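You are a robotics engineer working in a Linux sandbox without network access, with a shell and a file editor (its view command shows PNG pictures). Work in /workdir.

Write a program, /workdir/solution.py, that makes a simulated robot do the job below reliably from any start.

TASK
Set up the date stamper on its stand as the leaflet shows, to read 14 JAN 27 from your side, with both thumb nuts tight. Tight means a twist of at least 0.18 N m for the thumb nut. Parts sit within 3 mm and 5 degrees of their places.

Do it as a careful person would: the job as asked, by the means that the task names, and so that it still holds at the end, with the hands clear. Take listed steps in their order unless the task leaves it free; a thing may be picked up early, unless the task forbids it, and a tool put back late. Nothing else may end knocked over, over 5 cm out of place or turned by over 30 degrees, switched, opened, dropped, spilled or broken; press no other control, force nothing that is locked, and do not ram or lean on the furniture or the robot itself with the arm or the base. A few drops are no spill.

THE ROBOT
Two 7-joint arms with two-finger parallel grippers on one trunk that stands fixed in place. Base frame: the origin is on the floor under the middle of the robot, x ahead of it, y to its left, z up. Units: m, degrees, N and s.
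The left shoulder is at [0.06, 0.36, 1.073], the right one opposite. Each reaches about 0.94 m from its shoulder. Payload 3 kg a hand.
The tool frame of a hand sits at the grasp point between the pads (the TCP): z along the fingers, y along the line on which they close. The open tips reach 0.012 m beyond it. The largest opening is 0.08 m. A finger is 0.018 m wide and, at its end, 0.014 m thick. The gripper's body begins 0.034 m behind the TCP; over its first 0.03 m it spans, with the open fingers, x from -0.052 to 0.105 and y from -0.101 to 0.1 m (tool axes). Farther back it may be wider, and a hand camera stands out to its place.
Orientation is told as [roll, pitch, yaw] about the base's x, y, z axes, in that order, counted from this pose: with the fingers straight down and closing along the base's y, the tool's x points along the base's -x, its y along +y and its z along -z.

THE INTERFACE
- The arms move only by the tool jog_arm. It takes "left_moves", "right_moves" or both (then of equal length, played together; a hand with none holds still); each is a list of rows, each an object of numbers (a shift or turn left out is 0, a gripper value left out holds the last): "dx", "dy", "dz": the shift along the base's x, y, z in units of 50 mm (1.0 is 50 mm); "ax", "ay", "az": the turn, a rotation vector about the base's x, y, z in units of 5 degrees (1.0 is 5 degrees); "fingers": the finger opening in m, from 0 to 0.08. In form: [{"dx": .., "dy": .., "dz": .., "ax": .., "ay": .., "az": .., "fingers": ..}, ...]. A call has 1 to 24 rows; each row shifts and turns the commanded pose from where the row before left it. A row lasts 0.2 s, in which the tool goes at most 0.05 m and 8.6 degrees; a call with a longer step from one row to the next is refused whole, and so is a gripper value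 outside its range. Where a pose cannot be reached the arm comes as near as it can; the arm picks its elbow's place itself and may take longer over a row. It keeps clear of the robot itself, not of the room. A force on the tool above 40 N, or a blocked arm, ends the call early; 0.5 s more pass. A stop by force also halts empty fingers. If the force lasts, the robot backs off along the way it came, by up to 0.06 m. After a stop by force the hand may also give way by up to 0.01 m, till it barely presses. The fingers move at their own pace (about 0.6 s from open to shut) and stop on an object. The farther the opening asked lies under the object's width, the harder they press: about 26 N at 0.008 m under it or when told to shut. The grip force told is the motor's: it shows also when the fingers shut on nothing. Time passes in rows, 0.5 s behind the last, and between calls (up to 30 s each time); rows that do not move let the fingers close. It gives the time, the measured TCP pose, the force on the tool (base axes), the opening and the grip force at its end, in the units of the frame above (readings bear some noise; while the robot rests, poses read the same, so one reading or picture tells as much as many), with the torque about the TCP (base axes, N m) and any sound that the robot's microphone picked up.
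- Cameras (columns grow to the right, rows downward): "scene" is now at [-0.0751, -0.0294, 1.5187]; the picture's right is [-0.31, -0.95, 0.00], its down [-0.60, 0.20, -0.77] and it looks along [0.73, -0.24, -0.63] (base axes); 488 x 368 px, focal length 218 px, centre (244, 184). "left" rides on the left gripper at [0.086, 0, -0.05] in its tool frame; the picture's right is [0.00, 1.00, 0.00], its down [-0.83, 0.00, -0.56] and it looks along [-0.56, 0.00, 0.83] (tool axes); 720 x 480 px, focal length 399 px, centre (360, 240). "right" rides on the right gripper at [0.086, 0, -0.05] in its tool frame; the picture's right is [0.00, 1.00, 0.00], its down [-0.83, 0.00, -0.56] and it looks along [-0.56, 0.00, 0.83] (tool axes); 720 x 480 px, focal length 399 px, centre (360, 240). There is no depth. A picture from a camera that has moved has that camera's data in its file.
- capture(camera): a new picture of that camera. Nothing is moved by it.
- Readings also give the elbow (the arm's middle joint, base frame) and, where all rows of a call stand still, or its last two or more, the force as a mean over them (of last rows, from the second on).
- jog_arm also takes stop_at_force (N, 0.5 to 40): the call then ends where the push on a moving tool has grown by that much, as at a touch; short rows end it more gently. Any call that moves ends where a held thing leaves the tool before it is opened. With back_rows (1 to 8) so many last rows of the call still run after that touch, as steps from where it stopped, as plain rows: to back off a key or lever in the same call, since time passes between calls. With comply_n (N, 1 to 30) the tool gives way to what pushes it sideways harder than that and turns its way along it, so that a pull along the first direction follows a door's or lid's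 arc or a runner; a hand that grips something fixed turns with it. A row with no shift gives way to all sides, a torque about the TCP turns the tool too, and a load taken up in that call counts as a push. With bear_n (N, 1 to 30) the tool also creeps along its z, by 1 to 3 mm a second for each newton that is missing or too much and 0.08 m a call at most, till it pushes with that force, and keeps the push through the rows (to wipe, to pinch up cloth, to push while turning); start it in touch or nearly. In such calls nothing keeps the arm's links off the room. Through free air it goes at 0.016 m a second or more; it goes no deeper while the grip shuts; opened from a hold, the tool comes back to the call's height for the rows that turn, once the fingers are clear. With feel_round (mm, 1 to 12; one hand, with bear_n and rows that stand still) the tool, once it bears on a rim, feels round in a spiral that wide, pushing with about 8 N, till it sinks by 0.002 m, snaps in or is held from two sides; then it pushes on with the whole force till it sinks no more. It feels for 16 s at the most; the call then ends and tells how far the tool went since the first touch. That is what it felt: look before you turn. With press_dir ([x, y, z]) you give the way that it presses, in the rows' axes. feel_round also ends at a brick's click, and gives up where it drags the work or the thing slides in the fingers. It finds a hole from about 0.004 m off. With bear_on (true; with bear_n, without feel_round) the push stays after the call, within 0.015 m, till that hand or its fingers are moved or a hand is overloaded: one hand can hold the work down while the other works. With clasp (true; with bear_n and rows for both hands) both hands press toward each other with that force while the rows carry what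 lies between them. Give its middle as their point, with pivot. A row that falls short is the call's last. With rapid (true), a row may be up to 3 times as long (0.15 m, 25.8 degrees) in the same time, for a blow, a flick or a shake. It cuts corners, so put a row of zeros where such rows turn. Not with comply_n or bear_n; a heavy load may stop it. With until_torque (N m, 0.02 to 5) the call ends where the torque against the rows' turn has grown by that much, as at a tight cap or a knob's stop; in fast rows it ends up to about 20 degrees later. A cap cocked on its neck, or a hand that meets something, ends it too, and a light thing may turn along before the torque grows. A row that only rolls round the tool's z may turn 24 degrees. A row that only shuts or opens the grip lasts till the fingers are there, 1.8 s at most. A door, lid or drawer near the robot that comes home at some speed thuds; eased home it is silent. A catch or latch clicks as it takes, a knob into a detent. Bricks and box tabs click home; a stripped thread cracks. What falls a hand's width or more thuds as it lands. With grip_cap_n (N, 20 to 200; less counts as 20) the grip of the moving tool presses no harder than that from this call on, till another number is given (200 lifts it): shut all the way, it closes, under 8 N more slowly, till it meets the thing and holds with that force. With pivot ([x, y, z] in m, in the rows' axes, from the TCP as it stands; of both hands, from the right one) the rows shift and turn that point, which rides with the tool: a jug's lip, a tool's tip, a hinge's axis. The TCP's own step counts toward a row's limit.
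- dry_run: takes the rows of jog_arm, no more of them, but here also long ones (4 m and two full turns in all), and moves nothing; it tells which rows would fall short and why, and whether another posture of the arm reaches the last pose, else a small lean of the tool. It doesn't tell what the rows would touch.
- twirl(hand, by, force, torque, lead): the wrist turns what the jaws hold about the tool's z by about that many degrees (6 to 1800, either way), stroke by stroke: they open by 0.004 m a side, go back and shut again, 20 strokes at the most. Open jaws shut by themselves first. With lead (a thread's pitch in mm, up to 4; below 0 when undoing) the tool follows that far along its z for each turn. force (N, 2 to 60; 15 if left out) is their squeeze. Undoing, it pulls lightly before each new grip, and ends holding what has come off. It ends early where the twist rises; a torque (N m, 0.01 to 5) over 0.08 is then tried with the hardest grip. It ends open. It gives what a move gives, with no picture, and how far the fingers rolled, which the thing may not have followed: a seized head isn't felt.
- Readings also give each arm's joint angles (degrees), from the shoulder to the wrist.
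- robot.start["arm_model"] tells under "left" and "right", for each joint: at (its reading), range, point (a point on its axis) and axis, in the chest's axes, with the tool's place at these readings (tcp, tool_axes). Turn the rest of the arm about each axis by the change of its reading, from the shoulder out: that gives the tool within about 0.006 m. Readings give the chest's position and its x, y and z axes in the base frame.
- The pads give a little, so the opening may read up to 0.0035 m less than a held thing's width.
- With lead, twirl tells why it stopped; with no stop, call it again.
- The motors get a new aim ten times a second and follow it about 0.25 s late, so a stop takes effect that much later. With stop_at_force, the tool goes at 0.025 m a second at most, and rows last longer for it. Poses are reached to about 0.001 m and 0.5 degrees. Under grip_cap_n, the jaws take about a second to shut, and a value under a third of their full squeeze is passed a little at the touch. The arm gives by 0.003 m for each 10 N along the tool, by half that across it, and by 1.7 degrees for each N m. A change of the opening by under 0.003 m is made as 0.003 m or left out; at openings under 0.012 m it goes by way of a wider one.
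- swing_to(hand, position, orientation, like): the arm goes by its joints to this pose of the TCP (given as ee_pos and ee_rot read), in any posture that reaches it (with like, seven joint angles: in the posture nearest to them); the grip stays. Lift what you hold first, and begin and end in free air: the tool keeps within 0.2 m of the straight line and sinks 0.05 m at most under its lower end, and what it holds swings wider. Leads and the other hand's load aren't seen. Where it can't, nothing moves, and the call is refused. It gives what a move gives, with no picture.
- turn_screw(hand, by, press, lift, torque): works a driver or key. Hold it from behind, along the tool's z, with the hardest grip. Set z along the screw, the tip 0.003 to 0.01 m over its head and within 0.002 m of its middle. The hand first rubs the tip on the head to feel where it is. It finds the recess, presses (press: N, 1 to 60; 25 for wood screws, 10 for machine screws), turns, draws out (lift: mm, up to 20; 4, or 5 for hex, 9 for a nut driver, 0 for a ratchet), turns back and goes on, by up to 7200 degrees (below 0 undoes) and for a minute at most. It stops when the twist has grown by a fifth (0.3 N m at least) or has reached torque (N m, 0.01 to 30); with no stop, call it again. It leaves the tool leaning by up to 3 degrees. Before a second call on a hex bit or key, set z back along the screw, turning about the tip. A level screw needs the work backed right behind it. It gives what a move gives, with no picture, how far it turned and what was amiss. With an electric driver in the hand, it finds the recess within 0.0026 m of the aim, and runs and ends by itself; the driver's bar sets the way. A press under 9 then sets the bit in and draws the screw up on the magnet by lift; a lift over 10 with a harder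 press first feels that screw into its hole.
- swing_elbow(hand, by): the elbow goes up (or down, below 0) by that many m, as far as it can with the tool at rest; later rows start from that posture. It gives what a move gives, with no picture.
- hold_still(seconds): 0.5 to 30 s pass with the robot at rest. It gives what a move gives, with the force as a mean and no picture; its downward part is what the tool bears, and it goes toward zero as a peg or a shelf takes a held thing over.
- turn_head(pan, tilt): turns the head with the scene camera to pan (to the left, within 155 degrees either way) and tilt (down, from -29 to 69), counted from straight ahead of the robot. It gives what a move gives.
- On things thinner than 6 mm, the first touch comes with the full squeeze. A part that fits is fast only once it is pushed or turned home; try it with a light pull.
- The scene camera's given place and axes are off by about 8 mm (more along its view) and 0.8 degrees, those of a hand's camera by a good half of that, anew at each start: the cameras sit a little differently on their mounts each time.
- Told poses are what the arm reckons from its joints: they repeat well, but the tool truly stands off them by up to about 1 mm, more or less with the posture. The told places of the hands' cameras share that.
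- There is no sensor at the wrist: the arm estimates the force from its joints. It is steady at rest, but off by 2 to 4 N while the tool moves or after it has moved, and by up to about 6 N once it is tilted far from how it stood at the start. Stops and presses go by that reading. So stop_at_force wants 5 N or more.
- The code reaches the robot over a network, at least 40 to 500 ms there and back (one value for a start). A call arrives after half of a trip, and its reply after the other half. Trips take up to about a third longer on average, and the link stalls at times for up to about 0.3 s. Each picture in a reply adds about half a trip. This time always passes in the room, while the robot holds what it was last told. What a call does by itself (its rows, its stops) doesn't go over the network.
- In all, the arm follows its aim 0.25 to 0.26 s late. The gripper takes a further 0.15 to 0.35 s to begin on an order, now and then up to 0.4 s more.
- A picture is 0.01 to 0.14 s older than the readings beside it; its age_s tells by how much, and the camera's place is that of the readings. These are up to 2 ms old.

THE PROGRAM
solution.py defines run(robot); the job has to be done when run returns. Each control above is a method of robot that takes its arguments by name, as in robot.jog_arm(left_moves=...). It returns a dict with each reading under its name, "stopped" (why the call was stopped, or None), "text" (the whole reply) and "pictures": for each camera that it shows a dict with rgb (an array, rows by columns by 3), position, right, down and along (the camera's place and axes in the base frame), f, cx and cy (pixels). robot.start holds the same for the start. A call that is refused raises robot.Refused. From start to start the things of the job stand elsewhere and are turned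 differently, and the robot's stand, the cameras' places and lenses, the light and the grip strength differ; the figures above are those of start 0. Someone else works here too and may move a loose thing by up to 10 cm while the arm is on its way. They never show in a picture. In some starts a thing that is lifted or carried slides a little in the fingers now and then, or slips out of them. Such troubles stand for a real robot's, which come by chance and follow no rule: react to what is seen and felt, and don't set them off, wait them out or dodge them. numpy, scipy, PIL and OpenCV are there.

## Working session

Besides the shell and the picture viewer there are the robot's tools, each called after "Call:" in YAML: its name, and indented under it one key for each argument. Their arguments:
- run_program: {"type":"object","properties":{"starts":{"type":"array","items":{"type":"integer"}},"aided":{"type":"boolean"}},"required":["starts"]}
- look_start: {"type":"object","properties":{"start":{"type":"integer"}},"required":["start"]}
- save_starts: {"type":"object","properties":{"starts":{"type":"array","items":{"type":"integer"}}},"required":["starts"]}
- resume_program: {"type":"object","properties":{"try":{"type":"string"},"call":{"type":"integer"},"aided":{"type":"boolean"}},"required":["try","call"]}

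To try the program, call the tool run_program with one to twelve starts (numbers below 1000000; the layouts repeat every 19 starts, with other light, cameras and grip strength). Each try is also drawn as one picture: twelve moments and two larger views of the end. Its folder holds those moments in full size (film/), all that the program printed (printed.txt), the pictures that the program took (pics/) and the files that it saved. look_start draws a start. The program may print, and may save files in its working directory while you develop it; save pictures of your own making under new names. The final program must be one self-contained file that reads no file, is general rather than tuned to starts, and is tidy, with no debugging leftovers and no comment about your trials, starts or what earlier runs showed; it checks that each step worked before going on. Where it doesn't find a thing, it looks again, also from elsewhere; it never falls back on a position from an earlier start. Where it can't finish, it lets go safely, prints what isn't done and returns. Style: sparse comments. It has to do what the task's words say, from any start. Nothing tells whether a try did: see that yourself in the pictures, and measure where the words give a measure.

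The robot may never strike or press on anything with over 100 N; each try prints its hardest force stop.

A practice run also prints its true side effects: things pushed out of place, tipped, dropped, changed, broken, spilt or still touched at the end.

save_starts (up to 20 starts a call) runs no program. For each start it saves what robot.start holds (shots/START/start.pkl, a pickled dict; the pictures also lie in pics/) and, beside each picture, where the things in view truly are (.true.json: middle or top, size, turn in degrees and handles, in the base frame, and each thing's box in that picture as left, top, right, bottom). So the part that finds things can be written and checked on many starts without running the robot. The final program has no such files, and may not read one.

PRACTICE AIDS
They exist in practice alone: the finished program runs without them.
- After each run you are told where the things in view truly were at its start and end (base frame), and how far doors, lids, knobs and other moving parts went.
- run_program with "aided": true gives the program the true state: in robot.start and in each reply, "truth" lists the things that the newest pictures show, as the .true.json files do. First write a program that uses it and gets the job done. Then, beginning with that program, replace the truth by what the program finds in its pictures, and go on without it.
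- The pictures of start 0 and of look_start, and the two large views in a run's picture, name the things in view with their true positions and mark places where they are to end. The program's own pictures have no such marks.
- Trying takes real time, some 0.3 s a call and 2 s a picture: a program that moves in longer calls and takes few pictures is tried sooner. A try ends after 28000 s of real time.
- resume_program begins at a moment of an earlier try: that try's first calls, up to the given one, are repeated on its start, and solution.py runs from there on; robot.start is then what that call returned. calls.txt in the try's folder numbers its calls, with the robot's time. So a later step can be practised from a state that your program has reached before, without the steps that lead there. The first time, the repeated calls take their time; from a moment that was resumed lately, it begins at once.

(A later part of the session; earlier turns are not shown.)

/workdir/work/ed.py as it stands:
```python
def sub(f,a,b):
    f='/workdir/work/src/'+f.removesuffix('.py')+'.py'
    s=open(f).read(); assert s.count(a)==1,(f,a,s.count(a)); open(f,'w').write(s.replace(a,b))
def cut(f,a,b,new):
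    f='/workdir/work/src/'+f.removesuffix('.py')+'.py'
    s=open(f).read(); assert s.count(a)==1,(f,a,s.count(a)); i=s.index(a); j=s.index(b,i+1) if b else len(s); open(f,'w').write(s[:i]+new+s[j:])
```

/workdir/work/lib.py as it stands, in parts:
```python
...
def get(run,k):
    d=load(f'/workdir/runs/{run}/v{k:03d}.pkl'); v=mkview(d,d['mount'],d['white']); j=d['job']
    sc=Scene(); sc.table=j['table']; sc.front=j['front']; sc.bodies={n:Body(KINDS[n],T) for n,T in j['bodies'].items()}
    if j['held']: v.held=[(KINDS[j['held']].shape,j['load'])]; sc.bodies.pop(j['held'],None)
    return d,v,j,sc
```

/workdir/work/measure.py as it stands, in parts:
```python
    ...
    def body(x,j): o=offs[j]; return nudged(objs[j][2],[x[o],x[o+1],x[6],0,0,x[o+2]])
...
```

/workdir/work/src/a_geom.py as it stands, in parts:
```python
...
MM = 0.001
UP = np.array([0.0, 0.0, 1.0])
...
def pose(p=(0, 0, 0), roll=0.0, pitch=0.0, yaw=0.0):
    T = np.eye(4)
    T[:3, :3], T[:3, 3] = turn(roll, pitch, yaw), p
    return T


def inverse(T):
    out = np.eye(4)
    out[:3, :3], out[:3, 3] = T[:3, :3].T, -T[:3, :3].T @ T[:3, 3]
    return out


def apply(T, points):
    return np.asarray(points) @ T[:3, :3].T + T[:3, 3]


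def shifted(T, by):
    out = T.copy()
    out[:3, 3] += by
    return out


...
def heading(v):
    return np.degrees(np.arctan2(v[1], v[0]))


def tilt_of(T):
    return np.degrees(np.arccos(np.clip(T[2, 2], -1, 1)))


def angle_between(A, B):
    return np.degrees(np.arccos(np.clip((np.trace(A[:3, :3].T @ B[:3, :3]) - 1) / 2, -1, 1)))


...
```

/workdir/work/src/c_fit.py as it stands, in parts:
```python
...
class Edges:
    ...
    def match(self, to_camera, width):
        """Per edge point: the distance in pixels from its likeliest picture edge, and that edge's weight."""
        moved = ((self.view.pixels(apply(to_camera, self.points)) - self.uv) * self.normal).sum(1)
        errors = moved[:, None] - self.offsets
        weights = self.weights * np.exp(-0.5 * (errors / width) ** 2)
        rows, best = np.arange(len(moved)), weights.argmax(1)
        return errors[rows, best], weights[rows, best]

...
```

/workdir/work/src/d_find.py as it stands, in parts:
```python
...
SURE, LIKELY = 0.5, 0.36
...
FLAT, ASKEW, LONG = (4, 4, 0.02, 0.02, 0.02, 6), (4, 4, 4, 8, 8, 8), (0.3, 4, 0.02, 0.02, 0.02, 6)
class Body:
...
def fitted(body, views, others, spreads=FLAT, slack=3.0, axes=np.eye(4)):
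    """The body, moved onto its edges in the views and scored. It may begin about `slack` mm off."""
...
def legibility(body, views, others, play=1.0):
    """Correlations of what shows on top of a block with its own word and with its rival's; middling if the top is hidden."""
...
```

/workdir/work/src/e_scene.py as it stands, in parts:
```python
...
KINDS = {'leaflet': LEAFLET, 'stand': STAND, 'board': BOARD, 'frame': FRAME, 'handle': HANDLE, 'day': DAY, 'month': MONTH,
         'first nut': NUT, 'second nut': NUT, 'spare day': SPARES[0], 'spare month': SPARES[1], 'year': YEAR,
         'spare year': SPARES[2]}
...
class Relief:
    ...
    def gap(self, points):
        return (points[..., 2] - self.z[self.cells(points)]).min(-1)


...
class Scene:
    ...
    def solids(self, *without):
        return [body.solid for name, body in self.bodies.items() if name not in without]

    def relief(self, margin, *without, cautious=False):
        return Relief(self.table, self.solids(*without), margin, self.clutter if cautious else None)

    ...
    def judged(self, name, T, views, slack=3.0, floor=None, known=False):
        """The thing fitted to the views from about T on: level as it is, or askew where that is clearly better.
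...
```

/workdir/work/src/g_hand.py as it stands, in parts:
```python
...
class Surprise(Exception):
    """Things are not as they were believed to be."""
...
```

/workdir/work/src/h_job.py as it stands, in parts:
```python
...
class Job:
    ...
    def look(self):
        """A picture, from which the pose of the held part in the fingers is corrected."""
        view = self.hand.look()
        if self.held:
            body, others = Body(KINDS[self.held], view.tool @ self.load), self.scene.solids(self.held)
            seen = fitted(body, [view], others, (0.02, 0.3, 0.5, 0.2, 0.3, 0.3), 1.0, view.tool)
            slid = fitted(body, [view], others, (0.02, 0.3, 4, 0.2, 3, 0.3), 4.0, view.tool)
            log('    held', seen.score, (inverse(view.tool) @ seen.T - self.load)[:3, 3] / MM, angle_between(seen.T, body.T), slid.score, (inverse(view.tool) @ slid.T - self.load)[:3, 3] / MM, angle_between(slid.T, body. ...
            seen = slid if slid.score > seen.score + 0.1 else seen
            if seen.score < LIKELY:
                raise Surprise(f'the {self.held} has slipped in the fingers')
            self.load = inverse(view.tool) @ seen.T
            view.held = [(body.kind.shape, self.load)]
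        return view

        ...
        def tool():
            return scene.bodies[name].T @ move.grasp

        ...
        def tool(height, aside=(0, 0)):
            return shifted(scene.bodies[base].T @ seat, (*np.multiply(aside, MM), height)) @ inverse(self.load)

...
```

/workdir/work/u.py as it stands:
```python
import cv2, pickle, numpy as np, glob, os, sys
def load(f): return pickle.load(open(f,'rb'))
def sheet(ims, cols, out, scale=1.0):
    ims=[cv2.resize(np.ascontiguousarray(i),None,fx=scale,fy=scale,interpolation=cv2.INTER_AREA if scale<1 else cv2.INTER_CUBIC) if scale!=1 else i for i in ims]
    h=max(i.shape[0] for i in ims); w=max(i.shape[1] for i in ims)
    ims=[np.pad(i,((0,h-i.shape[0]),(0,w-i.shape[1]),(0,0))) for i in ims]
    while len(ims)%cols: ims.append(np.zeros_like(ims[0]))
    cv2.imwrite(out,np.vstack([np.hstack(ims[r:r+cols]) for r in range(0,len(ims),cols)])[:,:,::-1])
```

```bash
cd /workdir/work; cat src/d_find.py; cat t14.py
```

```text
# ---------------------------------------------------------------- finding things

CELL, BORDER = 0.002, 120
SURE, LIKELY = 0.5, 0.36
# How far a fit may shift and turn a thing. From close by, little tells where a long thing lies along itself.
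FLAT, ASKEW, LONG = (4, 4, 0.02, 0.02, 0.02, 6), (4, 4, 4, 8, 8, 8), (0.3, 4, 0.02, 0.02, 0.02, 6)


class Body:
    def __init__(self, kind, T, score=1.0):
        self.kind, self.T, self.score = kind, T, score

    @property
    def middle(self):
        return apply(self.T, self.kind.shape.middle)

    @property
    def solid(self):
        return self.kind.shape, self.T


def colour_match(rgb, name):
    """How well colours, given in parts of the table's, agree with a named colour: 0 to 1."""
    r, g, b = np.moveaxis(rgb, -1, 0)
    u, v = (2 * r - g - b) / 6 ** 0.5, (g - b) / 2 ** 0.5
    values = np.degrees(np.arctan2(v, u)), np.hypot(u, v) / (r + g + b + 0.06), (r + g + b) / 3
    match = 1
    for value, (low, high), soft in zip(values, COLOURS[name], (6, 0.05, 0.16)):
        match = match * np.clip(0.5 + np.minimum(value - low, high - value) / soft, 0, 1)
    return match.astype(np.float32)


class Sweep:
    """What the views agree on at any height over a patch of the table, as maps with rows along x."""

    def __init__(self, views, low, high):
        self.low = np.array(low, float)
        self.size = np.ceil((np.array(high) - low) / CELL).astype(int)
        self.points = self.low + np.moveaxis(np.indices(self.size), 0, -1) * CELL
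        self.views, self.cache = views, {}
        self.nearness = [(0.09 / (np.square(self.points - v.eye[:2]).sum(2) + 0.06)).astype(np.float32) ** 3 for v in views]

    def warp(self, view, image, z, fine=1):
        step, corner = CELL / fine, self.low - CELL * (fine - 1) / (2 * fine)
        lens = np.array([[view.f, 0, view.centre[0]], [0, view.f, view.centre[1]], [0, 0, 1]])
        H = lens @ inverse(view.camera)[:3] @ np.array([[0, step, corner[0]], [step, 0, corner[1]], [0, 0, z], [0, 0, 1]])
        return cv2.warpPerspective(image, H, tuple(self.size[::-1] * fine), flags=cv2.INTER_LINEAR | cv2.WARP_INVERSE_MAP)

    def edge_maps(self, view, z):
        image = self.warp(view, view.image, z, fine=2)
        gx, gy = [cv2.Sobel(image, -1, 1 - k, k, scale=1 / 8) for k in (1, 0)]
        third = np.full((1, 3), 1 / 3)
        xx, yy, xy, light = [cv2.transform(a, third) for a in (gx * gx, gy * gy, gx * gy, image)]
        scale = xx + yy + (0.6 + 0.3 * view.grain + 0.025 * light) ** 2
        maps = cv2.GaussianBlur(cv2.merge([(yy - xx) / scale, -2 * xy / scale]), (0, 0), 0.9)
        return cv2.resize(maps, tuple(self.size[::-1]), interpolation=cv2.INTER_AREA)

    def level(self, name, z):
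        """Maps of a colour, or for 'edges' of the cosine and sine of twice their direction."""
        step = CELL if name == 'edges' else 3 * CELL
        key = name, round(z / step)
        if key not in self.cache:
            z, total, weight = key[1] * step, 0, 0.03
            for view, nearness in zip(self.views, self.nearness):
                trust = self.warp(view, view.clear, z) * nearness
                maps = self.edge_maps(view, z) if name == 'edges' else self.warp(view, view.colour(name), z)[..., None]
                total, weight = total + np.moveaxis(maps, 2, 0) * trust, weight + trust
            self.cache[key] = np.pad(total / weight, ((0, 0), (BORDER, BORDER), (BORDER, BORDER)))
        return self.cache[key]

    def gather(self, name, points, weights):
        total = np.zeros(self.size, np.float32)
        for (i, j), z, factors in zip(np.round(points[:, :2] / CELL).astype(int) + BORDER, points[:, 2], weights):
            for image, factor in zip(self.level(name, z), factors):
                cv2.scaleAdd(image[i:i + self.size[0], j:j + self.size[1]], float(factor), total, total)
        return total / len(points)

    def guesses(self, kind, rest, yaws, z, allowed, count):
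        """The likeliest poses, each with its merit, of a thing that rests at height z."""
        shape, above = kind.shape, apply(inverse(rest), 9 * UP)
        edges = shape.outline(above)
        edges = edges[~shape.hides(edges[:, :3], above) & (abs(edges[:, 3:] @ rest[2, :3]) < 0.7)
                      & (apply(rest, edges[:, :3])[:, 2] < 0.09)]
        edges = edges[np.linspace(0, len(edges) - 1, min(len(edges), 110)).astype(int)]
        centred = shifted(rest, (*-apply(rest, edges[:, :3].mean(0))[:2], z))
        best, best_yaw = np.zeros(self.size, np.float32), np.zeros(self.size)
        for yaw in yaws:
            T = pose(yaw=yaw) @ centred
            angle = 2 * np.arctan2(edges[:, 3:] @ T[1, :3], edges[:, 3:] @ T[0, :3])
            score = self.gather('edges', apply(T, edges[:, :3]), np.c_[np.cos(angle), np.sin(angle)])
            score *= np.minimum(2 * self.gather(kind.colour, apply(T, kind.paint[::3]), np.ones((20, 1))), 1)
            best_yaw[score > best] = yaw
            np.maximum(best, score, out=best)
        best *= allowed
        peaks = np.argwhere((best == ndimage.maximum_filter(best, 7)) & (best > max(0.02, 0.4 * best.max())))
        peaks = sorted(map(tuple, peaks), key=lambda p: -best[p])[:count]
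        return [(best[p], pose((*self.points[p], 0), yaw=best_yaw[p]) @ centred) for p in peaks]


def views_of(body, views, most=4):
    seeing = [v for v in views if v.inside(v.project(apply(body.T, body.kind.paint))).any()]
    return sorted(seeing, key=lambda v: np.linalg.norm(v.eye - body.middle) + (not v.visible(body.middle[None], v.own_bodies())[0]))[:most]


def fitted(body, views, others, spreads=FLAT, slack=3.0, axes=np.eye(4)):
    """The body, moved onto its edges in the views and scored. It may begin about `slack` mm off."""
    shape, T = body.solid
    views = views_of(body, views)
    sets = [e for e in (v.edges(shape, T, others) for v in views) if len(e.points) > 8]
    if not sets:
        return Body(body.kind, T, 0.0)
    cameras, start = [inverse(e.view.camera) @ axes for e in sets], inverse(axes) @ T
    widths = np.geomspace(max(1.5, slack * sets[0].view.scale(body.middle)), 1, 5)
    x = align(sets, lambda x: cameras @ nudged(start, x, shape.middle), np.zeros(6), spreads, widths)
    return scored(Body(body.kind, axes @ nudged(start, x, shape.middle)), views, others)


def scored(body, views, others):
    """Scores a body by the share of its edges that show."""
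    edges = []
    for view in views:
        T, width = inverse(view.camera) @ body.T, max(1.2, 0.5 * view.scale(body.middle))
        edges.extend(view.edges(*body.solid, others).search(T, 3 * width).match(T, width)[1])
    body.score = sum(edges) / (len(edges) + 10) / body.kind.contrast
    return body


def colouring(body, views, others):
    """How well a body shows its colour: 0 to 1."""
    paint, matches = apply(body.T, body.kind.paint), []
    for view in views_of(body, views):
        seen = paint[view.visible(paint, [*others, *view.own_bodies()])]
        if len(seen):
            matches.extend(view.sample(view.project(seen), view.colour(body.kind.colour)))
    return min(1.0, np.mean(matches) / 0.5) if len(matches) > 10 else 1.0


def legibility(body, views, others, play=1.0):
    """Correlations of what shows on top of a block with its own word and with its rival's; middling if the top is hidden."""
    points, found, weights = apply(body.T, body.kind.letters), [(0.6, 0.0)], [1e-3]
    shifts = np.array(list(itertools.product(np.linspace(-play, play, 5), repeat=2))) * MM @ body.T[:3, :2].T
    for view in views_of(body, views):
        keep = view.visible(points, [*others, *view.own_bodies()])
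        facing = unit(view.eye - points[0]) @ body.T[:3, 2]
        if keep.mean() > 0.7 and facing > 0.25:
            seen = view.sample(view.project(points + shifts[:, None])).min(2)
            patches = np.r_[body.kind.ink, seen.reshape(-1, *body.kind.ink.shape[1:])]
            patches = patches - ndimage.gaussian_filter(patches, (0, 2.5, 2.5))
            found.append(np.corrcoef(patches.reshape(len(patches), -1)[:, keep])[:2, 2:].max(1))
            weights.append(facing ** 2)
    return np.average(np.nan_to_num(found), 0, weights)


def read(body, views, others):
    """A standing block turned the way that its lettering runs, and how well that reads: 0 for the wrong word."""
    if body.kind.ink is None or tilt_of(body.T) > 45:
        return body, 1.0
    turned = [Body(body.kind, body.T @ pose(yaw=a), body.score) for a in (0, 90, 180, 270)]
    own, rival = np.array([legibility(b, views, others) for b in turned]).T
    if own.max() > max(own[0] + 0.02, 0.5):
        body = fitted(turned[own.argmax()], views, others, slack=0.7)
    return body, 0.0 if rival.max() > max(own.max(), 0.7) else np.clip((own.max() - 0.25) / 0.45, 0.01, 1.3)
from lib import *
import re
def log(*a): pass
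for f in sorted(glob.glob('/workdir/runs/02[4-9]*/log.txt')):
    run=f.split('/')[-2]
    for l in open(f):
        m=re.match(r'v(\d+)\s+held ([\d.]+) \[.*?\] ([\d.]+) ([\d.]+) \[(.*?)\] ([\d.]+)',l)
        if not m: continue
        k,s0,s1,ang=int(m[1]),float(m[2]),float(m[4]),float(m[6]); sh=np.linalg.norm(np.array(m[5].split(),float))
        if not (s1>s0+0.03 and (ang>2.5 or sh>1.5) or s0<0.45): continue
        d,v,j,sc=get(run,k); name=j['held']; v.held=[]; kind=KINDS[name]; T=v.tool@j['load']; others=sc.solids(name)
        H=[fitted(Body(kind,T),[v],others,(0.02,0.3,0.5,0.2,0.3,0.3),1.0,v.tool), fitted(Body(kind,T),[v],others,(0.02,0.3,4,0.2,3,0.3),4.0,v.tool)]
        H+=[fitted(Body(kind,shifted(T,-z*MM*UP)),[v],others,(0.02,0.3,2,0.2,1,0.3),2.0,v.tool) for z in (3,6,9,12)]
        print(run[-7:],k,name,f'lean {180-tilt_of(v.tool):.0f}',*[f"| {b.score:.2f}"+(f" L{legibility(b,[v],others,0.3)[0]:.2f}" if kind.ink is not None else '')+f" {((b.middle-apply(T,kind.shape.middle))/MM)[2]:.1f} {angle_between(b.T,T):.0f}°" for b in H])
```

```bash
cd /workdir/work; cat src/e_scene.py src/g_hand.py; cat dbg.py; cat ed.py lib.py
```

```text
# ---------------------------------------------------------------- the scene

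KINDS = {'leaflet': LEAFLET, 'stand': STAND, 'board': BOARD, 'frame': FRAME, 'handle': HANDLE, 'day': DAY, 'month': MONTH,
         'first nut': NUT, 'second nut': NUT, 'spare day': SPARES[0], 'spare month': SPARES[1], 'year': YEAR,
         'spare year': SPARES[2]}
BLOCKS, NUTS = ('day', 'month', 'year'), ('first nut', 'second nut')

# In the leaflet's order: each part's base, its places on that, and its height over them where it first meets the base (mm).
Seat = collections.namedtuple('Seat', 'base places entry')
SEATS = {'frame': Seat('stand', [(0, 0, 29.7)], 6),
         **{name: Seat('frame', [(x, 0, -3.9)], 18) for name, x in zip(BLOCKS, (-29.5, 0, 29.5))},
         'handle': Seat('frame', [(0, 0, 27.2)], 17),
         **{name: Seat('frame', [(x, 0, 33.3) for x in STUDS], 11) for name in NUTS}}
THREAD_START = 6.3 * MM
WORKPLACE = np.array([(0.5, -0.84), (1.02, 0.17)])


class Relief:
    """The height of the table and the things on it, cell by cell."""
    LOW, SIZE = np.array([0.2, -1.1]), (520, 780)
    POINTS = LOW + np.moveaxis(np.indices(SIZE), 0, -1) * CELL

    def __init__(self, table, solids, margin=0.0, clutter=None):
        self.z = np.full(self.SIZE, table, np.float32)
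        if clutter is not None:
            self.z[clutter] += 45 * MM
        # To the left lies another workplace, which is kept clear of.
        self.z += (self.POINTS[..., 1] > 0.14) * np.clip(1.8 * (self.POINTS[..., 0] - 0.79), 0.02, 0.27)
        for shape, T in solids:
            points = apply(T, shape.cloud)
            np.maximum.at(self.z, self.cells(points), points[:, 2].astype(np.float32))
        self.z = grown(self.z, margin)

    @classmethod
    def cells(cls, points):
        return tuple(np.clip(((points[..., k] - cls.LOW[k]) / CELL + 0.5).astype(np.int32), 0, cls.SIZE[k] - 1) for k in (0, 1))

    def gap(self, points):
        return (points[..., 2] - self.z[self.cells(points)]).min(-1)


def grown(image, margin):
    size = 2 * int(round(margin / CELL)) + 1
    return cv2.dilate(image.astype(np.float32), cv2.getStructuringElement(cv2.MORPH_ELLIPSE, (size, size)))


class Scene:
    def __init__(self):
        self.table, self.front = 0.73, 0.0
        self.bodies = {}
        self.doubted = []
        self.clutter = np.zeros(Relief.SIZE, bool)

    def solids(self, *without):
        return [body.solid for name, body in self.bodies.items() if name not in without]

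    def relief(self, margin, *without, cautious=False):
        return Relief(self.table, self.solids(*without), margin, self.clutter if cautious else None)

    def goals(self, name, turns=None):
        """The poses in which a part counts as seated, with the date reading from the robot's side."""
        base = self.bodies[SEATS[name].base].T
        base = base @ pose(yaw=180) if base[1, 0] > 0 else base
        turns = turns or {FRAME: (0, 180), HANDLE: (0, 180), NUT: range(0, 360, 15)}.get(KINDS[name], (0,))
        goals = [base @ pose(np.multiply(place, MM), yaw=yaw) for place in SEATS[name].places for yaw in turns]
        return [T for T in goals if name not in NUTS or self.nut_on(T) in (name, None)]

    def nut_on(self, seat):
        offsets = {name: self.bodies[name].middle - seat[:3, 3] for name in NUTS if name in self.bodies}
        near = [name for name, off in offsets.items() if np.linalg.norm(off[:2]) < 6 * MM]
        return min(near, key=lambda name: abs(offsets[name][2] - 9 * MM), default=None)

    def sits(self, name):
        base = SEATS[name].base
        if name not in self.bodies or base not in self.bodies or base in SEATS and not self.sits(base):
            return False
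        T = self.bodies[name].T
        for goal in self.goals(name):
            off = (T - goal)[:3, 3]
            if name in NUTS:
                off[2] -= np.clip(off[2], 0, THREAD_START)
            if np.linalg.norm(off) < 2.8 * MM and angle_between(T, goal) < (11 if name in NUTS else 4):
                return True
        return False

    def lies_on_frame(self, name):
        x, y, z = apply(inverse(self.bodies['frame'].T), self.bodies[name].middle) / MM
        return abs(x) < 75 and abs(y) < 20 and 7 < z < 70

    def judged(self, name, T, views, slack=3.0, floor=None, known=False):
        """The thing fitted to the views from about T on: level as it is, or askew where that is clearly better.

        A known thing is judged by its edges alone, since glare may hide its colour and lettering."""
        kind, others = KINDS[name], self.solids(name)
        body = fitted(Body(kind, T), views, others, LONG if known and kind.long else FLAT, slack, pose(yaw=heading(T[:, 0])))
        colour = 1.0 if known else colouring(body, views, others)
        if body.score * max(colour, 0.5 * (kind.ink is not None)) < 0.6 * LIKELY:
            return Body(kind, T, 0.0)
        if floor is not None:
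            askew = fitted(body, views, others, ASKEW, slack=2)
            if askew.score > body.score + 0.1 and floor.gap(apply(askew.T, kind.shape.skin)) < 2 * MM:
                body = askew
        body, lettering = read(body, views, others)
        body.score *= lettering > 0 if known else max(colour * lettering, 4 * (lettering - 1.05))
        return body

    def confirm(self, name, views, slack=3.0, askew=False, known=True):
        """Corrects the pose of a thing, and of what sits on it, if it shows about where it is believed to be."""
        old = self.bodies[name]
        floor = self.relief(0, name) if askew else None
        starts = [old.T @ pose((x * MM, 0, 0)) for x in ((0, -6, 6) if old.kind.long and not known else (0,))]
        body = max((self.judged(name, T, views, slack, floor, known) for T in starts), key=lambda body: body.score)
        log('    confirm', name, body.score, (body.T - old.T)[:3, 3] / MM, angle_between(body.T, old.T))  #dbg
        if body.score < (LIKELY if known else SURE):
            return False
        if name in ('stand', 'frame') and angle_between(body.T, old.T) < 20:
            for part in [part for part in SEATS if self.sits(part)]:
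                self.bodies[part] = Body(KINDS[part], body.T @ inverse(old.T) @ self.bodies[part].T)
        self.bodies[name] = body
        return True

    def search(self, name, sweep, hints=(), plainly=False):
        """Looks for a thing at the hinted poses, then all over: plainly standing on the table, or however it can lie."""
        kind, floor, found = KINDS[name], self.relief(0, name), []
        ground = floor.z[Relief.cells(sweep.points)]
        bases = (BOARD, STAND, FRAME, HANDLE) if name in SEATS else (BOARD,) if kind in SPARES else ()
        levels = [self.table] + [body.T[2, 3] + body.kind.shape.boxes[0, 2, 1] for other, body in self.bodies.items()
                                 if body.kind in bases and other != name]

        def merit(body):
            return body.score * 0.8 ** sum(np.linalg.norm(body.middle - p) < 6 * MM for p in self.doubted)

        def weigh(poses):
            bodies = [self.judged(name, T, sweep.views, 8 if kind is LEAFLET else 3, None if plainly else floor) for T in poses]
            found.extend(body for body in bodies if body.score)
            likely = [body for body in bodies if body.score >= LIKELY and not self.overlaps(body, name)]
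            return max([best, *likely], key=lambda body: merit(body) + 0.01 * (body is best))

        def certain():
            return merit(best) > (SURE + 0.1 if tilt_of(best.T) > 5 and name in SEATS else SURE)

        best = Body(kind, np.eye(4), 0.0)
        best = weigh(hints)
        for (rest, period), z in list(itertools.product(kind.rests, levels))[:1 if plainly else None]:
            allowed = grown(abs(ground - z) < 2 * MM, 4 * MM) * (sweep.points[..., 0] > self.front)
            yaws = np.arange(-120, -60, 1.5) if kind is LEAFLET else np.arange(0, period, min(12, 0.17 / kind.shape.radius))
            if allowed.any() and not certain():
                best = weigh(T for _, T in sweep.guesses(kind, rest, yaws, z, allowed, 8))
        suspects = list(found) if name in SEATS and not plainly and not certain() else []
        for _ in range(3):
            if suspects:
                suspect = max(suspects, key=merit)
                best = weigh(self.leaning_poses(name, suspect, sweep.views, floor))
                suspects = [b for b in suspects if np.linalg.norm(b.middle - suspect.middle) > 25 * MM and merit(best) < SURE]
        self.bodies.pop(name, None)
        if best.score:
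            self.bodies[name] = Body(kind, best.T, merit(best))

    def leaning_poses(self, name, suspect, views, floor):
        """Poses near a rough find in which the thing would lean on something."""
        kind, middle, views = suspect.kind, suspect.middle[:2], views_of(suspect, views, 5)
        sweep = Sweep(views, middle - 0.03, middle + 0.03)
        yaws = heading(suspect.T[:, 0]) + np.r_[-12:13:2, 168:193:2] if kind.long else range(0, 360, 15)
        top = min(floor.z[Relief.cells(sweep.points)].max(), self.table + 0.06)
        guesses = [guess for z in np.arange(self.table, top + 2 * MM, 7 * MM) for rest in kind.leanings()
                   for guess in sweep.guesses(kind, rest, yaws, z, 1, 1)]
        poses = [fitted(Body(kind, T), views, self.solids(name), ASKEW).T for _, T in sorted(guesses, key=lambda g: -g[0])[:30]]
        return [T for T in poses if floor.gap(apply(T, kind.shape.skin)) < 2.5 * MM]

    def overlaps(self, body, name):
        points = apply(body.T, np.r_[body.kind.shape.skin, body.kind.paint])
        others = self.solids(name)
        depths = np.max([self.table - points[:, 2], *[-shape.distance(apply(inverse(T), points)) for shape, T in others]], 0)
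        return (depths.max() > 3 * MM or np.mean(depths > 1.2 * MM) > 0.2
                or any(np.linalg.norm(apply(T, shape.middle) - body.middle) < 8 * MM for shape, T in others))

    def take_stock(self, views, held=None):
        """Keeps the things that still show where they were, and searches for the others."""
        sweep, known = Sweep(views, *WORKPLACE), dict(self.bodies)
        covered = [name for name in BLOCKS if self.sits(name)]
        for name in known:
            doubted = any(np.linalg.norm(known[name].middle - p) < 6 * MM for p in self.doubted)
            if name == held or doubted or not self.confirm(name, views, known=False):
                del self.bodies[name]
        for name in KINDS:
            if name in covered and self.sits('handle'):
                self.bodies[name] = Body(KINDS[name], self.goals(name)[0])
            if name in self.bodies or name == held:
                continue
            hints = [known[name].T] if name in known else []
            if name in SEATS and SEATS[name].base in self.bodies and known:
                heights = np.linspace(0, THREAD_START, 4) if name in NUTS else [0]
                hints += [shifted(T, z * UP) for T in self.goals(name, (0,)) for z in heights]
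            self.search(name, sweep, hints)
        self.find_clutter(sweep)

    def find_front(self, sweep):
        across = sweep.level('edges', self.table)[0, BORDER:-BORDER, BORDER:-BORDER].mean(1)
        self.front = sweep.low[0] + CELL * across[:int(0.17 / CELL)].argmin()

    def find_clutter(self, sweep):
        """Marks what has not the table's colour and is none of the known things."""
        plain = sweep.level('grey', self.table)[0, BORDER:-BORDER, BORDER:-BORDER] > 0.2
        self.clutter[Relief.cells(sweep.points)] = ndimage.binary_opening(~plain, iterations=3)
        self.clutter &= (self.relief(14 * MM).z < self.table + MM) & (Relief.POINTS[..., 0] > self.front + 0.01)

    def free_spots(self, name, near, shoulders, count=5):
        """Roomy places on the table, well within reach, to put a thing down."""
        points = Relief.POINTS
        free = (self.relief(0, name, cautious=True).z < self.table + MM) & (points[..., 0] > self.front + 0.01)
        free &= points[..., 1] > WORKPLACE[0, 1] + 0.08
        room = ndimage.distance_transform_edt(free) * CELL
        merit = np.minimum(room, KINDS[name].shape.radius + 0.03)
        merit += 0.15 * np.minimum(points[..., 0] - self.front, 0.15) - 0.02 * np.linalg.norm(points - near[:2], axis=2)
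        merit[room < 0.025] = -1
        for shoulder in shoulders:
            merit[np.linalg.norm(points - shoulder[:2], axis=2) > (0.74 if shoulder[1] < 0 else 0.84)] = -1
        spots = []
        while len(spots) < count and merit.max() > -1:
            spots.append(points[np.unravel_index(merit.argmax(), merit.shape)])
            merit[np.linalg.norm(points - spots[-1], axis=2) < 0.06] = -1
        return spots


def calibrate(scene, views, pads, x):
    """Fits the camera's seat, the table's height and the things' places to all views at once."""
    names = [name for name in scene.bodies if name != 'leaflet']
    sets = [(k, view.edges(*scene.bodies[name].solid, scene.solids(name)))
            for k, name in enumerate(names) for view in views_of(scene.bodies[name], views, 5)]
    sets = [(k, edges) for k, edges in sets if len(edges.points) > 8]

    def places(x):
        return [nudged(scene.bodies[name].T, (dx, dy, x[6], 0, 0, yaw)) for name, (dx, dy, yaw) in zip(names, x[7:].reshape(-1, 3))]

    def transforms(x):
        camera, bodies = inverse(nudged(CAMERA_MOUNT, x)), places(x)
        return [camera] + [camera @ inverse(edges.view.tool) @ bodies[k] for k, edges in sets]

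    x = align([pads] + [edges for _, edges in sets], transforms, np.r_[x, np.zeros(1 + 3 * len(names))],
              MOUNT_SPREADS + [5] + [3] * 3 * len(names), (3, 2, 1.5, 1, 1))
    for name, T in zip(names, places(x)):
        scene.bodies[name].T = T
    scene.table += x[6] * MM
    return nudged(CAMERA_MOUNT, x)


def table_colour(views, table):
    grid = np.stack(np.meshgrid(np.arange(0.6, 0.8, 0.01), np.arange(-0.75, 0.1, 0.01), [table]), -1).reshape(-1, 3)
    colours = np.vstack([v.sample(v.project(grid[v.visible(grid, v.own_bodies())])) for v in views])
    light = colours.mean(1, keepdims=True) + 1
    return np.median(colours / light, 0) * np.median(light)


# ---------------------------------------------------------------- moving and looking

STILL = {'dx': 0.0}


class Surprise(Exception):
    """Things are not as they were believed to be."""


class Stuck(Surprise):
    """A part is missing, or lies where it cannot be taken."""


class Hand(Arm):
    """An arm at work. `tool` is its measured pose, `aim` the commanded one."""

    def __init__(self, robot, side):
        super().__init__(side)
        self.robot = robot
        self.mount, self.white, self.calibrated = CAMERA_MOUNT.copy(), np.ones(3, np.float32), False
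        self.home = pose((0.45, 0.45 * self.sign, 1.06)) @ TOOL_DOWN
        self.note(robot.start)
        self.aim = self.tool

    def note(self, reply):
        self.tool = pose(reply[self.side + '_ee_pos'], *reply[self.side + '_ee_rot']) @ TOOL_DOWN
        self.opening = reply[self.side + '_grip_width']
        self.torque = reply[self.side + '_wrist_torque'][2]
        self.stopped = reply.get('stopped')
        self.reply, self.force = reply, np.array(reply[self.side + '_force'])  #dbg

    def rows(self, poses):
        steps = [np.r_[(b - a)[:3, 3] / 0.05, Rotation.from_matrix(b[:3, :3] @ a[:3, :3].T).as_rotvec(degrees=True) / 5]
                 for a, b in zip([self.aim, *poses], poses)]
        return [dict(zip(('dx', 'dy', 'dz', 'ax', 'ay', 'az'), map(float, step))) for step in steps]

    def jog(self, rows, **options):
        """Plays the rows, and tells whether they ran to their end."""
        for k in range(0, len(rows), 24):
            self.note(self.robot.jog_arm(**{self.side + '_moves': rows[k:k + 24]}, **options))
            if self.stopped:
                if 'as much as was asked' not in self.stopped: log('  STOPPED:', self.stopped, self.tool[:3, 3] / MM, self.force)  #dbg
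                self.aim = self.tool
                return False
        for row in rows:
            self.aim = shifted(self.aim, [0.05 * row.get(key, 0) for key in ('dx', 'dy', 'dz')])
            spin = Rotation.from_rotvec([5 * row.get(key, 0) for key in ('ax', 'ay', 'az')], degrees=True)
            self.aim[:3, :3] = spin.as_matrix() @ self.aim[:3, :3]
        return True

    def play(self, rows):
        if not self.jog(rows):
            raise Surprise(f'the arm was stopped ({self.stopped})')

    def move(self, target, opening=None, step=0.045):
        """Goes through free air and comes to rest."""
        for _ in range(2):
            rows = self.rows(self.path(self.aim, target, step)) + [STILL] * 2
            if opening is not None:
                rows[0]['fingers'] = float(opening)
            self.play(rows)
            miss = (self.tool - target)[:3, 3]
            if np.linalg.norm(miss) < 1.5 * MM and angle_between(target, self.tool) < 1:
                self.aim = shifted(target, 0.3 * miss)
                return
            log('  short by', miss / MM, angle_between(target, self.tool), self.reply[self.side + '_joint angles'], self.force)  #dbg
            self.aim = self.tool
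        if np.linalg.norm(miss) > 3 * MM or angle_between(target, self.tool) > 2:
            self.shunned.append((target, np.inf))
            raise Surprise('the arm fell short')

    def rise(self, height):
        if height > self.aim[2, 3]:
            self.move(at_height(self.aim, height), step=0.025)

    def feel(self, target, step=2.2 * MM, near=5 * MM):
        """Goes on slowly, and stops where it is held up near the target or twice running; tells how far it stayed short."""
        for _ in range(2):
            if self.jog(self.rows(self.path(self.aim, target, step)) + [STILL] * 2, stop_at_force=7):
                break
            if np.linalg.norm((target - self.tool)[:3, 3]) > 4.5 * MM or near < 5 * MM: log('  felt', (self.tool - target)[:3, 3] / MM, self.force)  #dbg
            if np.linalg.norm((target - self.tool)[:3, 3]) < near:
                break
        return np.linalg.norm((target - self.tool)[:3, 3])

    def descend(self, target, name, step=2.2 * MM):
        if self.feel(target, step, near=2 * MM) > 2 * MM:
            if self.stopped:
                raise Surprise(f'the hand met something on its way down to the {name}')
            log('  late', (self.tool - target)[:3, 3] / MM, self.force)  #dbg
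            self.move(target)

    def grip(self, opening):
        """Takes any push off the tool, then moves the fingers."""
        relax = self.rows(self.path(self.aim, self.tool)) if np.linalg.norm((self.aim - self.tool)[:3, 3]) > MM else []
        self.jog(relax + [{'fingers': float(opening)}, STILL, STILL])

    def torques(self, angle, steps, pace):
        """Rolls in steps, and reads the twist after each."""
        read = []
        for _ in range(steps):
            self.play(roll(angle / steps, pace))
            read.append(self.torque)
        return read

    def reaches(self, poses):
        way = [T for a, b in zip([self.aim, *poses], poses) for T in self.path(a, b, 0.25, 50)]
        text = self.robot.dry_run(**{self.side + '_moves': self.rows(way)[:24]})['text']
        if 'fall short' in text: log('  dry run', text[:300])  #dbg
        return 'fall short' not in text

    def look(self):
        picture = self.robot.capture(camera=self.side)['pictures'][self.side]
        keep(picture, self)  #dbg
        return View(picture, self.tool, self.opening, self.mount, self.white)


def sink(depth):
    return [{'dz': -float(depth) / 0.05}, STILL]


def roll(angle, step=22.5):
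    """Rows that turn the upright tool clockwise."""
    count = int(np.ceil(abs(angle) / step))
    return [{'az': -float(angle) / count / 5}] * count


import pickle as _pickle
np.set_printoptions(precision=2, suppress=True, linewidth=200)
_count = [0]
_file = open('log.txt', 'w')


def log(*args):
    print(*[f'{a:.2f}' if isinstance(a, (float, np.floating)) else a for a in args], flush=True, file=_file)


def keep(picture, hand):
    _pickle.dump(dict(pic=picture, p=hand.tool[:3, 3], R=hand.tool[:3, :3], w=hand.opening, mount=hand.mount.copy(), white=hand.white.copy(),
                      side=hand.side, truth=hand.reply.get('truth'), job=state()), open('v%03d.pkl' % _count[0], 'wb'))
    _count[0] += 1


_job = []


def state():
    if not _job:
        return None
    j = _job[0]
    return dict(table=j.scene.table, front=j.scene.front, bodies={n: b.T.copy() for n, b in j.scene.bodies.items()}, held=j.held, load=j.load)


def dump(scene):
    _pickle.dump((scene.table, scene.front, {n: b.T for n, b in scene.bodies.items()}, scene.clutter), open('scene.pkl', 'wb'))
    log('table', scene.table * 1000, 'front', scene.front, *[f'{n} {b.score:.2f};' for n, b in scene.bodies.items()])


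_init = Job.__init__


def _new(self, robot):
    _init(self, robot)
    _job[:] = [self]


Job.__init__ = _new
_log = log


def log(*args):
    _log(f'v{_count[0] - 1}', *args)


MAX_ROUNDS = 16


def before(job):
    pass
def sub(f,a,b):
    f='/workdir/work/src/'+f.removesuffix('.py')+'.py'
    s=open(f).read(); assert s.count(a)==1,(f,a,s.count(a)); open(f,'w').write(s.replace(a,b))
def cut(f,a,b,new):
    f='/workdir/work/src/'+f.removesuffix('.py')+'.py'
    s=open(f).read(); assert s.count(a)==1,(f,a,s.count(a)); i=s.index(a); j=s.index(b,i+1) if b else len(s); open(f,'w').write(s[:i]+new+s[j:])
from u import *
import time
for f in sorted(glob.glob('/workdir/work/src/*.py')): exec(compile(open(f).read(),f,'exec'))
np.set_printoptions(precision=2,suppress=True,linewidth=170)
def mkview(d,mount,white=None):
    T=np.eye(4); T[:3,:3]=d['R']; T[:3,3]=d['p']
    return View(d['pic'],T,d.get('w',0.08),mount,white)
def draw(view,sets,s=3,gain=1,flip=True,size=500):
    uv=np.vstack([e.uv for e in sets])
    lo=np.maximum(uv.min(0)-10,0).astype(int); hi=np.minimum(uv.max(0)+10,view.size).astype(int)
    s=min(s,size/(hi-lo).max())
    im=np.clip(cv2.resize(view.rgb[lo[1]:hi[1],lo[0]:hi[0]].astype(np.uint8),None,fx=s,fy=s,interpolation=cv2.INTER_CUBIC)*float(gain),0,255).astype(np.uint8)
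    for e in sets:
        w=(e.weights*np.exp(-0.5*e.offsets**2)).max(1)
        for p,wi in zip(e.uv,w):
            q=((p-lo+0.5)*s-0.5)*16
            cv2.circle(im,(int(q[0]),int(q[1])),14,(0,255,0) if wi>0.25 else (255,0,255),-1,cv2.LINE_AA,4)
    return im[::-1,::-1] if flip else im
def truth_of(s):
    out=[]
    for f in glob.glob(f'/workdir/shots/{s%19}/pics/*.true.json'):
        import json
        j=json.load(open(f)); j=j['things'] if isinstance(j,dict) and 'things' in j else j
        for t in j:
            if not any(o['name']==t['name'] and o['centre']==t['centre'] for o in out): out.append(t)
    return out

def table_white(V):
    g=np.stack(np.meshgrid(np.arange(.6,.8,.01),np.arange(-.75,0.1,.01),[.73]),-1).reshape(-1,3)
    W=np.vstack([v.sample(v.project(g[v.visible(g,v.own_bodies())])) for v in V]); b=W.mean(1,keepdims=True)+1
    return (np.median(W/b,0)*np.median(b)).astype(np.float32)
def log(*a): print(*a)
def get(run,k):
    d=load(f'/workdir/runs/{run}/v{k:03d}.pkl'); v=mkview(d,d['mount'],d['white']); j=d['job']
    sc=Scene(); sc.table=j['table']; sc.front=j['front']; sc.bodies={n:Body(KINDS[n],T) for n,T in j['bodies'].items()}
    if j['held']: v.held=[(KINDS[j['held']].shape,j['load'])]; sc.bodies.pop(j['held'],None)
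    return d,v,j,sc
```

```bash
cd /workdir/work; timeout 550 python3 t14.py
```

```text
start23 47 year lean 10 | 0.61 L0.89 -0.1 0° | 0.65 L0.76 -0.8 3° | 0.64 L0.78 -0.6 3° | 0.28 L0.10 -6.2 0° | 0.30 L0.03 -8.8 1° | 0.18 L0.04 -12.4 1°
start34 31 month lean 0 | 0.33 L0.20 0.2 0° | 0.70 L0.89 -4.5 1° | 0.70 L0.89 -4.5 1° | 0.70 L0.89 -4.5 1° | 0.70 L0.89 -4.5 1° | 0.37 L-0.03 -11.4 0°
start51 15 day lean 25 | 0.64 L0.60 -0.2 0° | 0.72 L0.60 -2.1 8° | 0.59 L0.60 -0.1 0° | 0.33 L0.60 -3.3 0° | 0.15 L0.60 -10.4 0° | 0.18 L0.60 -12.7 0°
start61 48 year lean 10 | 0.58 L0.90 0.1 0° | 0.62 L0.77 -0.6 3° | 0.62 L0.79 -0.4 2° | 0.27 L0.01 -7.2 0° | 0.26 L0.09 -8.3 0° | 0.15 L0.24 -12.8 0°
start61 71 first nut lean 1 | 0.10 -0.3 0° | 0.66 -3.0 1° | 0.66 -3.1 1° | 0.66 -3.1 1° | 0.30 -10.9 2° | 0.30 -10.9 2°
start64 31 month lean 0 | 0.34 L0.05 0.6 0° | 0.57 L0.70 -3.3 1° | 0.57 L0.73 -3.2 1° | 0.56 L0.34 -3.8 2° | 0.37 L-0.16 -9.0 0° | 0.31 L-0.17 -14.4 2°
start44 15 year lean 0 | 0.53 L0.91 0.1 0° | 0.59 L0.71 -0.7 3° | 0.59 L0.74 -0.6 2° | 0.29 L0.19 -5.1 0° | 0.18 L-0.21 -9.7 0° | 0.21 L-0.02 -12.4 1°
start63 19 day lean 0 | 0.42 L-0.02 -0.2 0° | 0.66 L0.92 -3.7 1° | 0.66 L0.92 -3.6 1° | 0.66 L0.92 -3.6 1° | 0.45 L0.34 -9.1 0° | 0.32 L-0.27 -12.0 1°
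start63 39 month lean 1 | 0.33 L-0.03 0.3 0° | 0.69 L0.89 -3.9 0° | 0.69 L0.89 -3.9 0° | 0.69 L0.89 -3.9 0° | 0.41 L-0.10 -10.9 3° | 0.40 L-0.13 -11.8 1°
start68 100 handle lean 0 | 0.31 -1.0 1° | 0.66 -3.6 2° | 0.66 -3.6 2° | 0.66 -3.5 2° | 0.66 -3.5 2° | 0.19 -9.8 1°
start70 161 first nut lean 0 | 0.48 -0.6 0° | 0.60 0.3 5° | 0.50 -0.4 2° | 0.29 -8.8 1° | 0.29 -8.8 1° | 0.28 -9.4 1°
start71 32 month lean 0 | 0.40 L0.09 -0.7 0° | 0.52 L0.18 -2.9 5° | 0.59 L0.92 -3.5 1° | 0.59 L0.91 -3.5 1° | 0.36 L0.10 -9.2 0° | 0.28 L0.26 -12.0 1°
start71 77 year lean 40 | 0.37 L0.76 0.0 0° | 0.38 L0.67 2.3 7° | 0.40 L0.75 -2.0 0° | 0.37 L0.74 -3.7 2° | 0.27 L0.56 -7.5 1° | 0.25 L0.32 -10.2 1°
start72 25 month lean 40 | 0.36 L-0.04 -0.4 0° | 0.37 L-0.04 -0.5 1° | 0.42 L-0.08 -3.1 1° | 0.42 L0.03 -5.8 1° | 0.41 L0.24 -8.4 1° | 0.43 L0.47 -11.0 1°
start74 72 handle lean 11 | 0.43 0.0 0° | 0.44 0.2 1° | 0.41 0.0 1° | 0.27 -2.2 1° | 0.21 -13.4 0° | 0.21 -13.1 0°
```

```bash
cd /workdir/work; cp -r src bak/src_d; python3 - <<'EOF'
from ed import *
cut('h_job','''            body, others = Body(KINDS[self.held], view.tool @ self.load), self.scene.solids(self.held)''','''            if seen.score < LIKELY:
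                raise Surprise(f'the {self.held} has slipped''','''            seen = in_fingers(Body(KINDS[self.held], view.tool @ self.load), view, self.scene.solids(self.held))
            log('    held', seen.score, (inverse(view.tool) @ seen.T - self.load)[:3, 3] / MM, angle_between(seen.T, view.tool @ self.load))  #dbg
''')
sub('h_job','view.held = [(body.kind.shape, self.load)]','view.held = [(seen.kind.shape, self.load)]')
sub('d_find','''def read(body, views, others):''','''def credit(body, views, others):
    """A body's score, weighed by how exactly its lettering lies where it should: letters make edges too."""
    return body.score * (1.0 if body.kind.ink is None else np.clip(legibility(body, views, others, 0.3)[0] / 0.6, 0.5, 1.2))


def in_fingers(body, view, others):
    """A held part as the view shows it: where it was, or slid down between the pads."""
    still = fitted(body, [view], others, HELD, 1.0, view.tool)
    if credit(still, [view], others) > 0.6:
        return still
    slid = [fitted(Body(body.kind, shifted(body.T, -z * MM * UP)), [view], others, SLID, 2.0, view.tool) for z in range(3, 16, 3)]
    return max([still, *slid], key=lambda fit: credit(fit, [view], others) + 0.1 * (fit is still))


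def read(body, views, others):''')
sub('d_find','''FLAT, ASKEW, LONG = (4, 4, 0.02, 0.02, 0.02, 6), (4, 4, 4, 8, 8, 8), (0.3, 4, 0.02, 0.02, 0.02, 6)
''','''FLAT, ASKEW, LONG = (4, 4, 0.02, 0.02, 0.02, 6), (4, 4, 4, 8, 8, 8), (0.3, 4, 0.02, 0.02, 0.02, 6)
HELD, SLID = (0.02, 0.3, 0.5, 0.2, 0.3, 0.3), (0.02, 0.3, 2, 0.2, 1, 0.3)
''')
sub('e_scene','''            if askew.score > body.score + 0.1 and floor''','''            if credit(askew, views, others) > credit(body, views, others) + 0.1 and floor''')
EOF
cat > t15.py <<'EOF'
from lib import *
import re
def log(*a): pass
n=0;tt=0
for f in sorted(glob.glob('/workdir/runs/02[4-9]*/log.txt')):
    run=f.split('/')[-2]
    for l in open(f):
        m=re.match(r'v(\d+)\s+held ([\d.]+) \[.*?\] ([\d.]+) ([\d.]+) \[(.*?)\] ([\d.]+)',l)
        if not m: continue
        k,s0,s1,ang=int(m[1]),float(m[2]),float(m[4]),float(m[6])
        if s0>0.6 and s1<s0+0.03 and k%4: continue
        d,v,j,sc=get(run,k); name=j['held']; v.held=[]; kind=KINDS[name]; T=v.tool@j['load']; others=sc.solids(name)
        t=time.time(); b=in_fingers(Body(kind,T),v,others); tt+=time.time()-t; n+=1
        dz=((b.middle-apply(T,kind.shape.middle))/MM)[2]
        if abs(dz)>1.2 or b.score<0.45 or angle_between(b.T,T)>1.5 or s1>s0+0.1: print(run[-7:],k,name,f'lean {180-tilt_of(v.tool):.0f} was {s0} {s1} now {b.score:.2f} credit {credit(b,[v],others):.2f} dz {dz:.1f} {angle_between(b.T,T):.0f}°',flush=True)
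print(n,tt/n)
EOF
timeout 570 python3 t15.py
```

```text
start34 31 month lean 0 was 0.33 0.7 now 0.70 credit 0.84 dz -4.5 1°
start36 24 frame lean 1 was 0.7 0.71 now 0.70 credit 0.70 dz -3.1 0°
start41 92 year lean 0 was 0.56 0.57 now 0.56 credit 0.67 dz -1.3 1°
start59 24 frame lean 1 was 0.74 0.74 now 0.74 credit 0.74 dz -3.7 0°
start61 71 first nut lean 1 was 0.1 0.66 now 0.66 credit 0.66 dz -3.1 1°
start64 31 month lean 0 was 0.34 0.57 now 0.57 credit 0.69 dz -3.2 1°
start65 58 year lean 0 was 0.59 0.54 now 0.59 credit 0.71 dz -1.3 0°
start63 19 day lean 0 was 0.42 0.66 now 0.66 credit 0.79 dz -3.6 1°
start63 39 month lean 1 was 0.33 0.69 now 0.69 credit 0.83 dz -3.9 0°
start68 100 handle lean 0 was 0.31 0.66 now 0.66 credit 0.66 dz -3.5 2°
start68 136 first nut lean 1 was 0.67 0.68 now 0.67 credit 0.67 dz -2.2 0°
start70 161 first nut lean 0 was 0.48 0.6 now 0.48 credit 0.48 dz -0.6 0°
start71 32 month lean 0 was 0.4 0.52 now 0.59 credit 0.71 dz -3.5 1°
start71 33 month lean 5 was 0.53 0.53 now 0.54 credit 0.39 dz -1.3 1°
start71 34 month lean 5 was 0.51 0.51 now 0.52 credit 0.38 dz -1.4 1°
start71 35 month lean 6 was 0.54 0.54 now 0.55 credit 0.39 dz -1.4 1°
start71 36 month lean 6 was 0.5 0.5 now 0.53 credit 0.37 dz -1.4 1°
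start71 51 month lean 0 was 0.54 0.54 now 0.60 credit 0.72 dz -0.5 4°
start71 77 year lean 40 was 0.37 0.38 now 0.37 credit 0.45 dz 0.0 0°
start72 25 month lean 40 was 0.36 0.37 now 0.52 credit 0.56 dz -14.0 2°
start74 43 year lean 0 was 0.58 0.6 now 0.58 credit 0.69 dz -2.3 0°
start74 72 handle lean 11 was 0.43 0.44 now 0.43 credit 0.43 dz 0.0 0°
321 0.021123453835460628
```

```bash
cd /workdir/work; python3 - <<'EOF'
from ed import *
sub('e_scene','''            if credit(askew, views, others) > credit(body, views, others) + 0.1 and floor.gap(apply(askew.T, kind.shape.skin)) < 2 * MM:
                body = askew
''','''            if askew.score > body.score + 0.1 and floor.gap(apply(askew.T, kind.shape.skin)) < 2 * MM:
                body = max(body, askew, key=lambda fit: credit(fit, views, others))
''')
EOF
cat > t16.py <<'EOF'
from lib import *
import re
def log(*a): pass
for f in sorted(glob.glob('/workdir/runs/02[4-9]*/log.txt')):
    run=f.split('/')[-2]
    for l in open(f):
        m=re.match(r'v(\d+)\s+confirm (day|month|year) ([\d.]+) \[(.*?)\] ([\d.]+)',l)
        if not m or float(m[5])<3: continue
        k,name=int(m[1]),m[2]
        d,v,j,sc=get(run,k)
        if name not in sc.bodies: continue
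        old=sc.bodies[name]; others=sc.solids(name)
        lv=fitted(old,[v],others,FLAT,3,pose(yaw=heading(old.T[:,0]))); ask=fitted(lv,[v],others,ASKEW,2)
        b=sc.judged(name,old.T,[v],3,sc.relief(0,name),True)
        print(run[-7:],k,name,'logged',m[3],m[5],f'level {lv.score:.2f}/{credit(lv,[v],others):.2f} askew {ask.score:.2f}/{credit(ask,[v],others):.2f} now {b.score:.2f} {angle_between(b.T,old.T):.1f} tilt {tilt_of(old.T):.0f}->{tilt_of(b.T):.0f}',flush=True)
EOF
timeout 570 python3 t16.py
```

```text
start23 73 day logged 0.39 3.28 level 0.00/0.00 askew 0.00/0.00 now 0.00 0.0 tilt 0->0
start34 73 year logged 0.25 9.25 level 0.25/0.12 askew 0.35/0.18 now 0.35 15.1 tilt 81->88
start34 82 year logged 0.28 4.19 level 0.28/0.28 askew 0.32/0.32 now 0.28 4.2 tilt 180->180
start36 38 day logged 0.60 4.13 level 0.60/0.71 askew 0.70/0.84 now 0.70 1.1 tilt 81->80
start39 131 month logged 0.42 4.22 level 0.57/0.57 askew 0.57/0.57 now 0.57 0.0 tilt 0->0
start39 140 month logged 0.42 3.52 level 0.59/0.59 askew 0.59/0.59 now 0.59 0.1 tilt 0->0
start41 67 month logged 0.67 179.93 level 0.67/0.45 askew 0.68/0.46 now 0.67 179.9 tilt 0->0
start39 115 month logged 0.42 4.57 level 0.59/0.59 askew 0.59/0.59 now 0.59 0.5 tilt 0->0
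start58 42 year logged 0.62 6.14 level 0.49/0.58 askew 0.52/0.62 now 0.49 0.2 tilt 0->0
start44 58 month logged 0.29 5.52 level 0.29/0.29 askew 0.39/0.19 now 0.29 5.5 tilt 83->83
start68 114 month logged 0.32 3.17 level 0.00/0.00 askew 0.00/0.00 now 0.00 0.0 tilt 0->0
start68 131 month logged 0.38 4.20 level 0.00/0.00 askew 0.00/0.00 now 0.00 0.0 tilt 0->0
start70 119 day logged 0.31 3.65 level 0.00/0.00 askew 0.00/0.00 now 0.00 0.0 tilt 0->0
start70 134 day logged 0.35 4.02 level 0.00/0.00 askew 0.00/0.00 now 0.00 0.0 tilt 0->0
start70 149 day logged 0.30 5.50 level 0.00/0.00 askew 0.00/0.00 now 0.00 0.0 tilt 0->0
```

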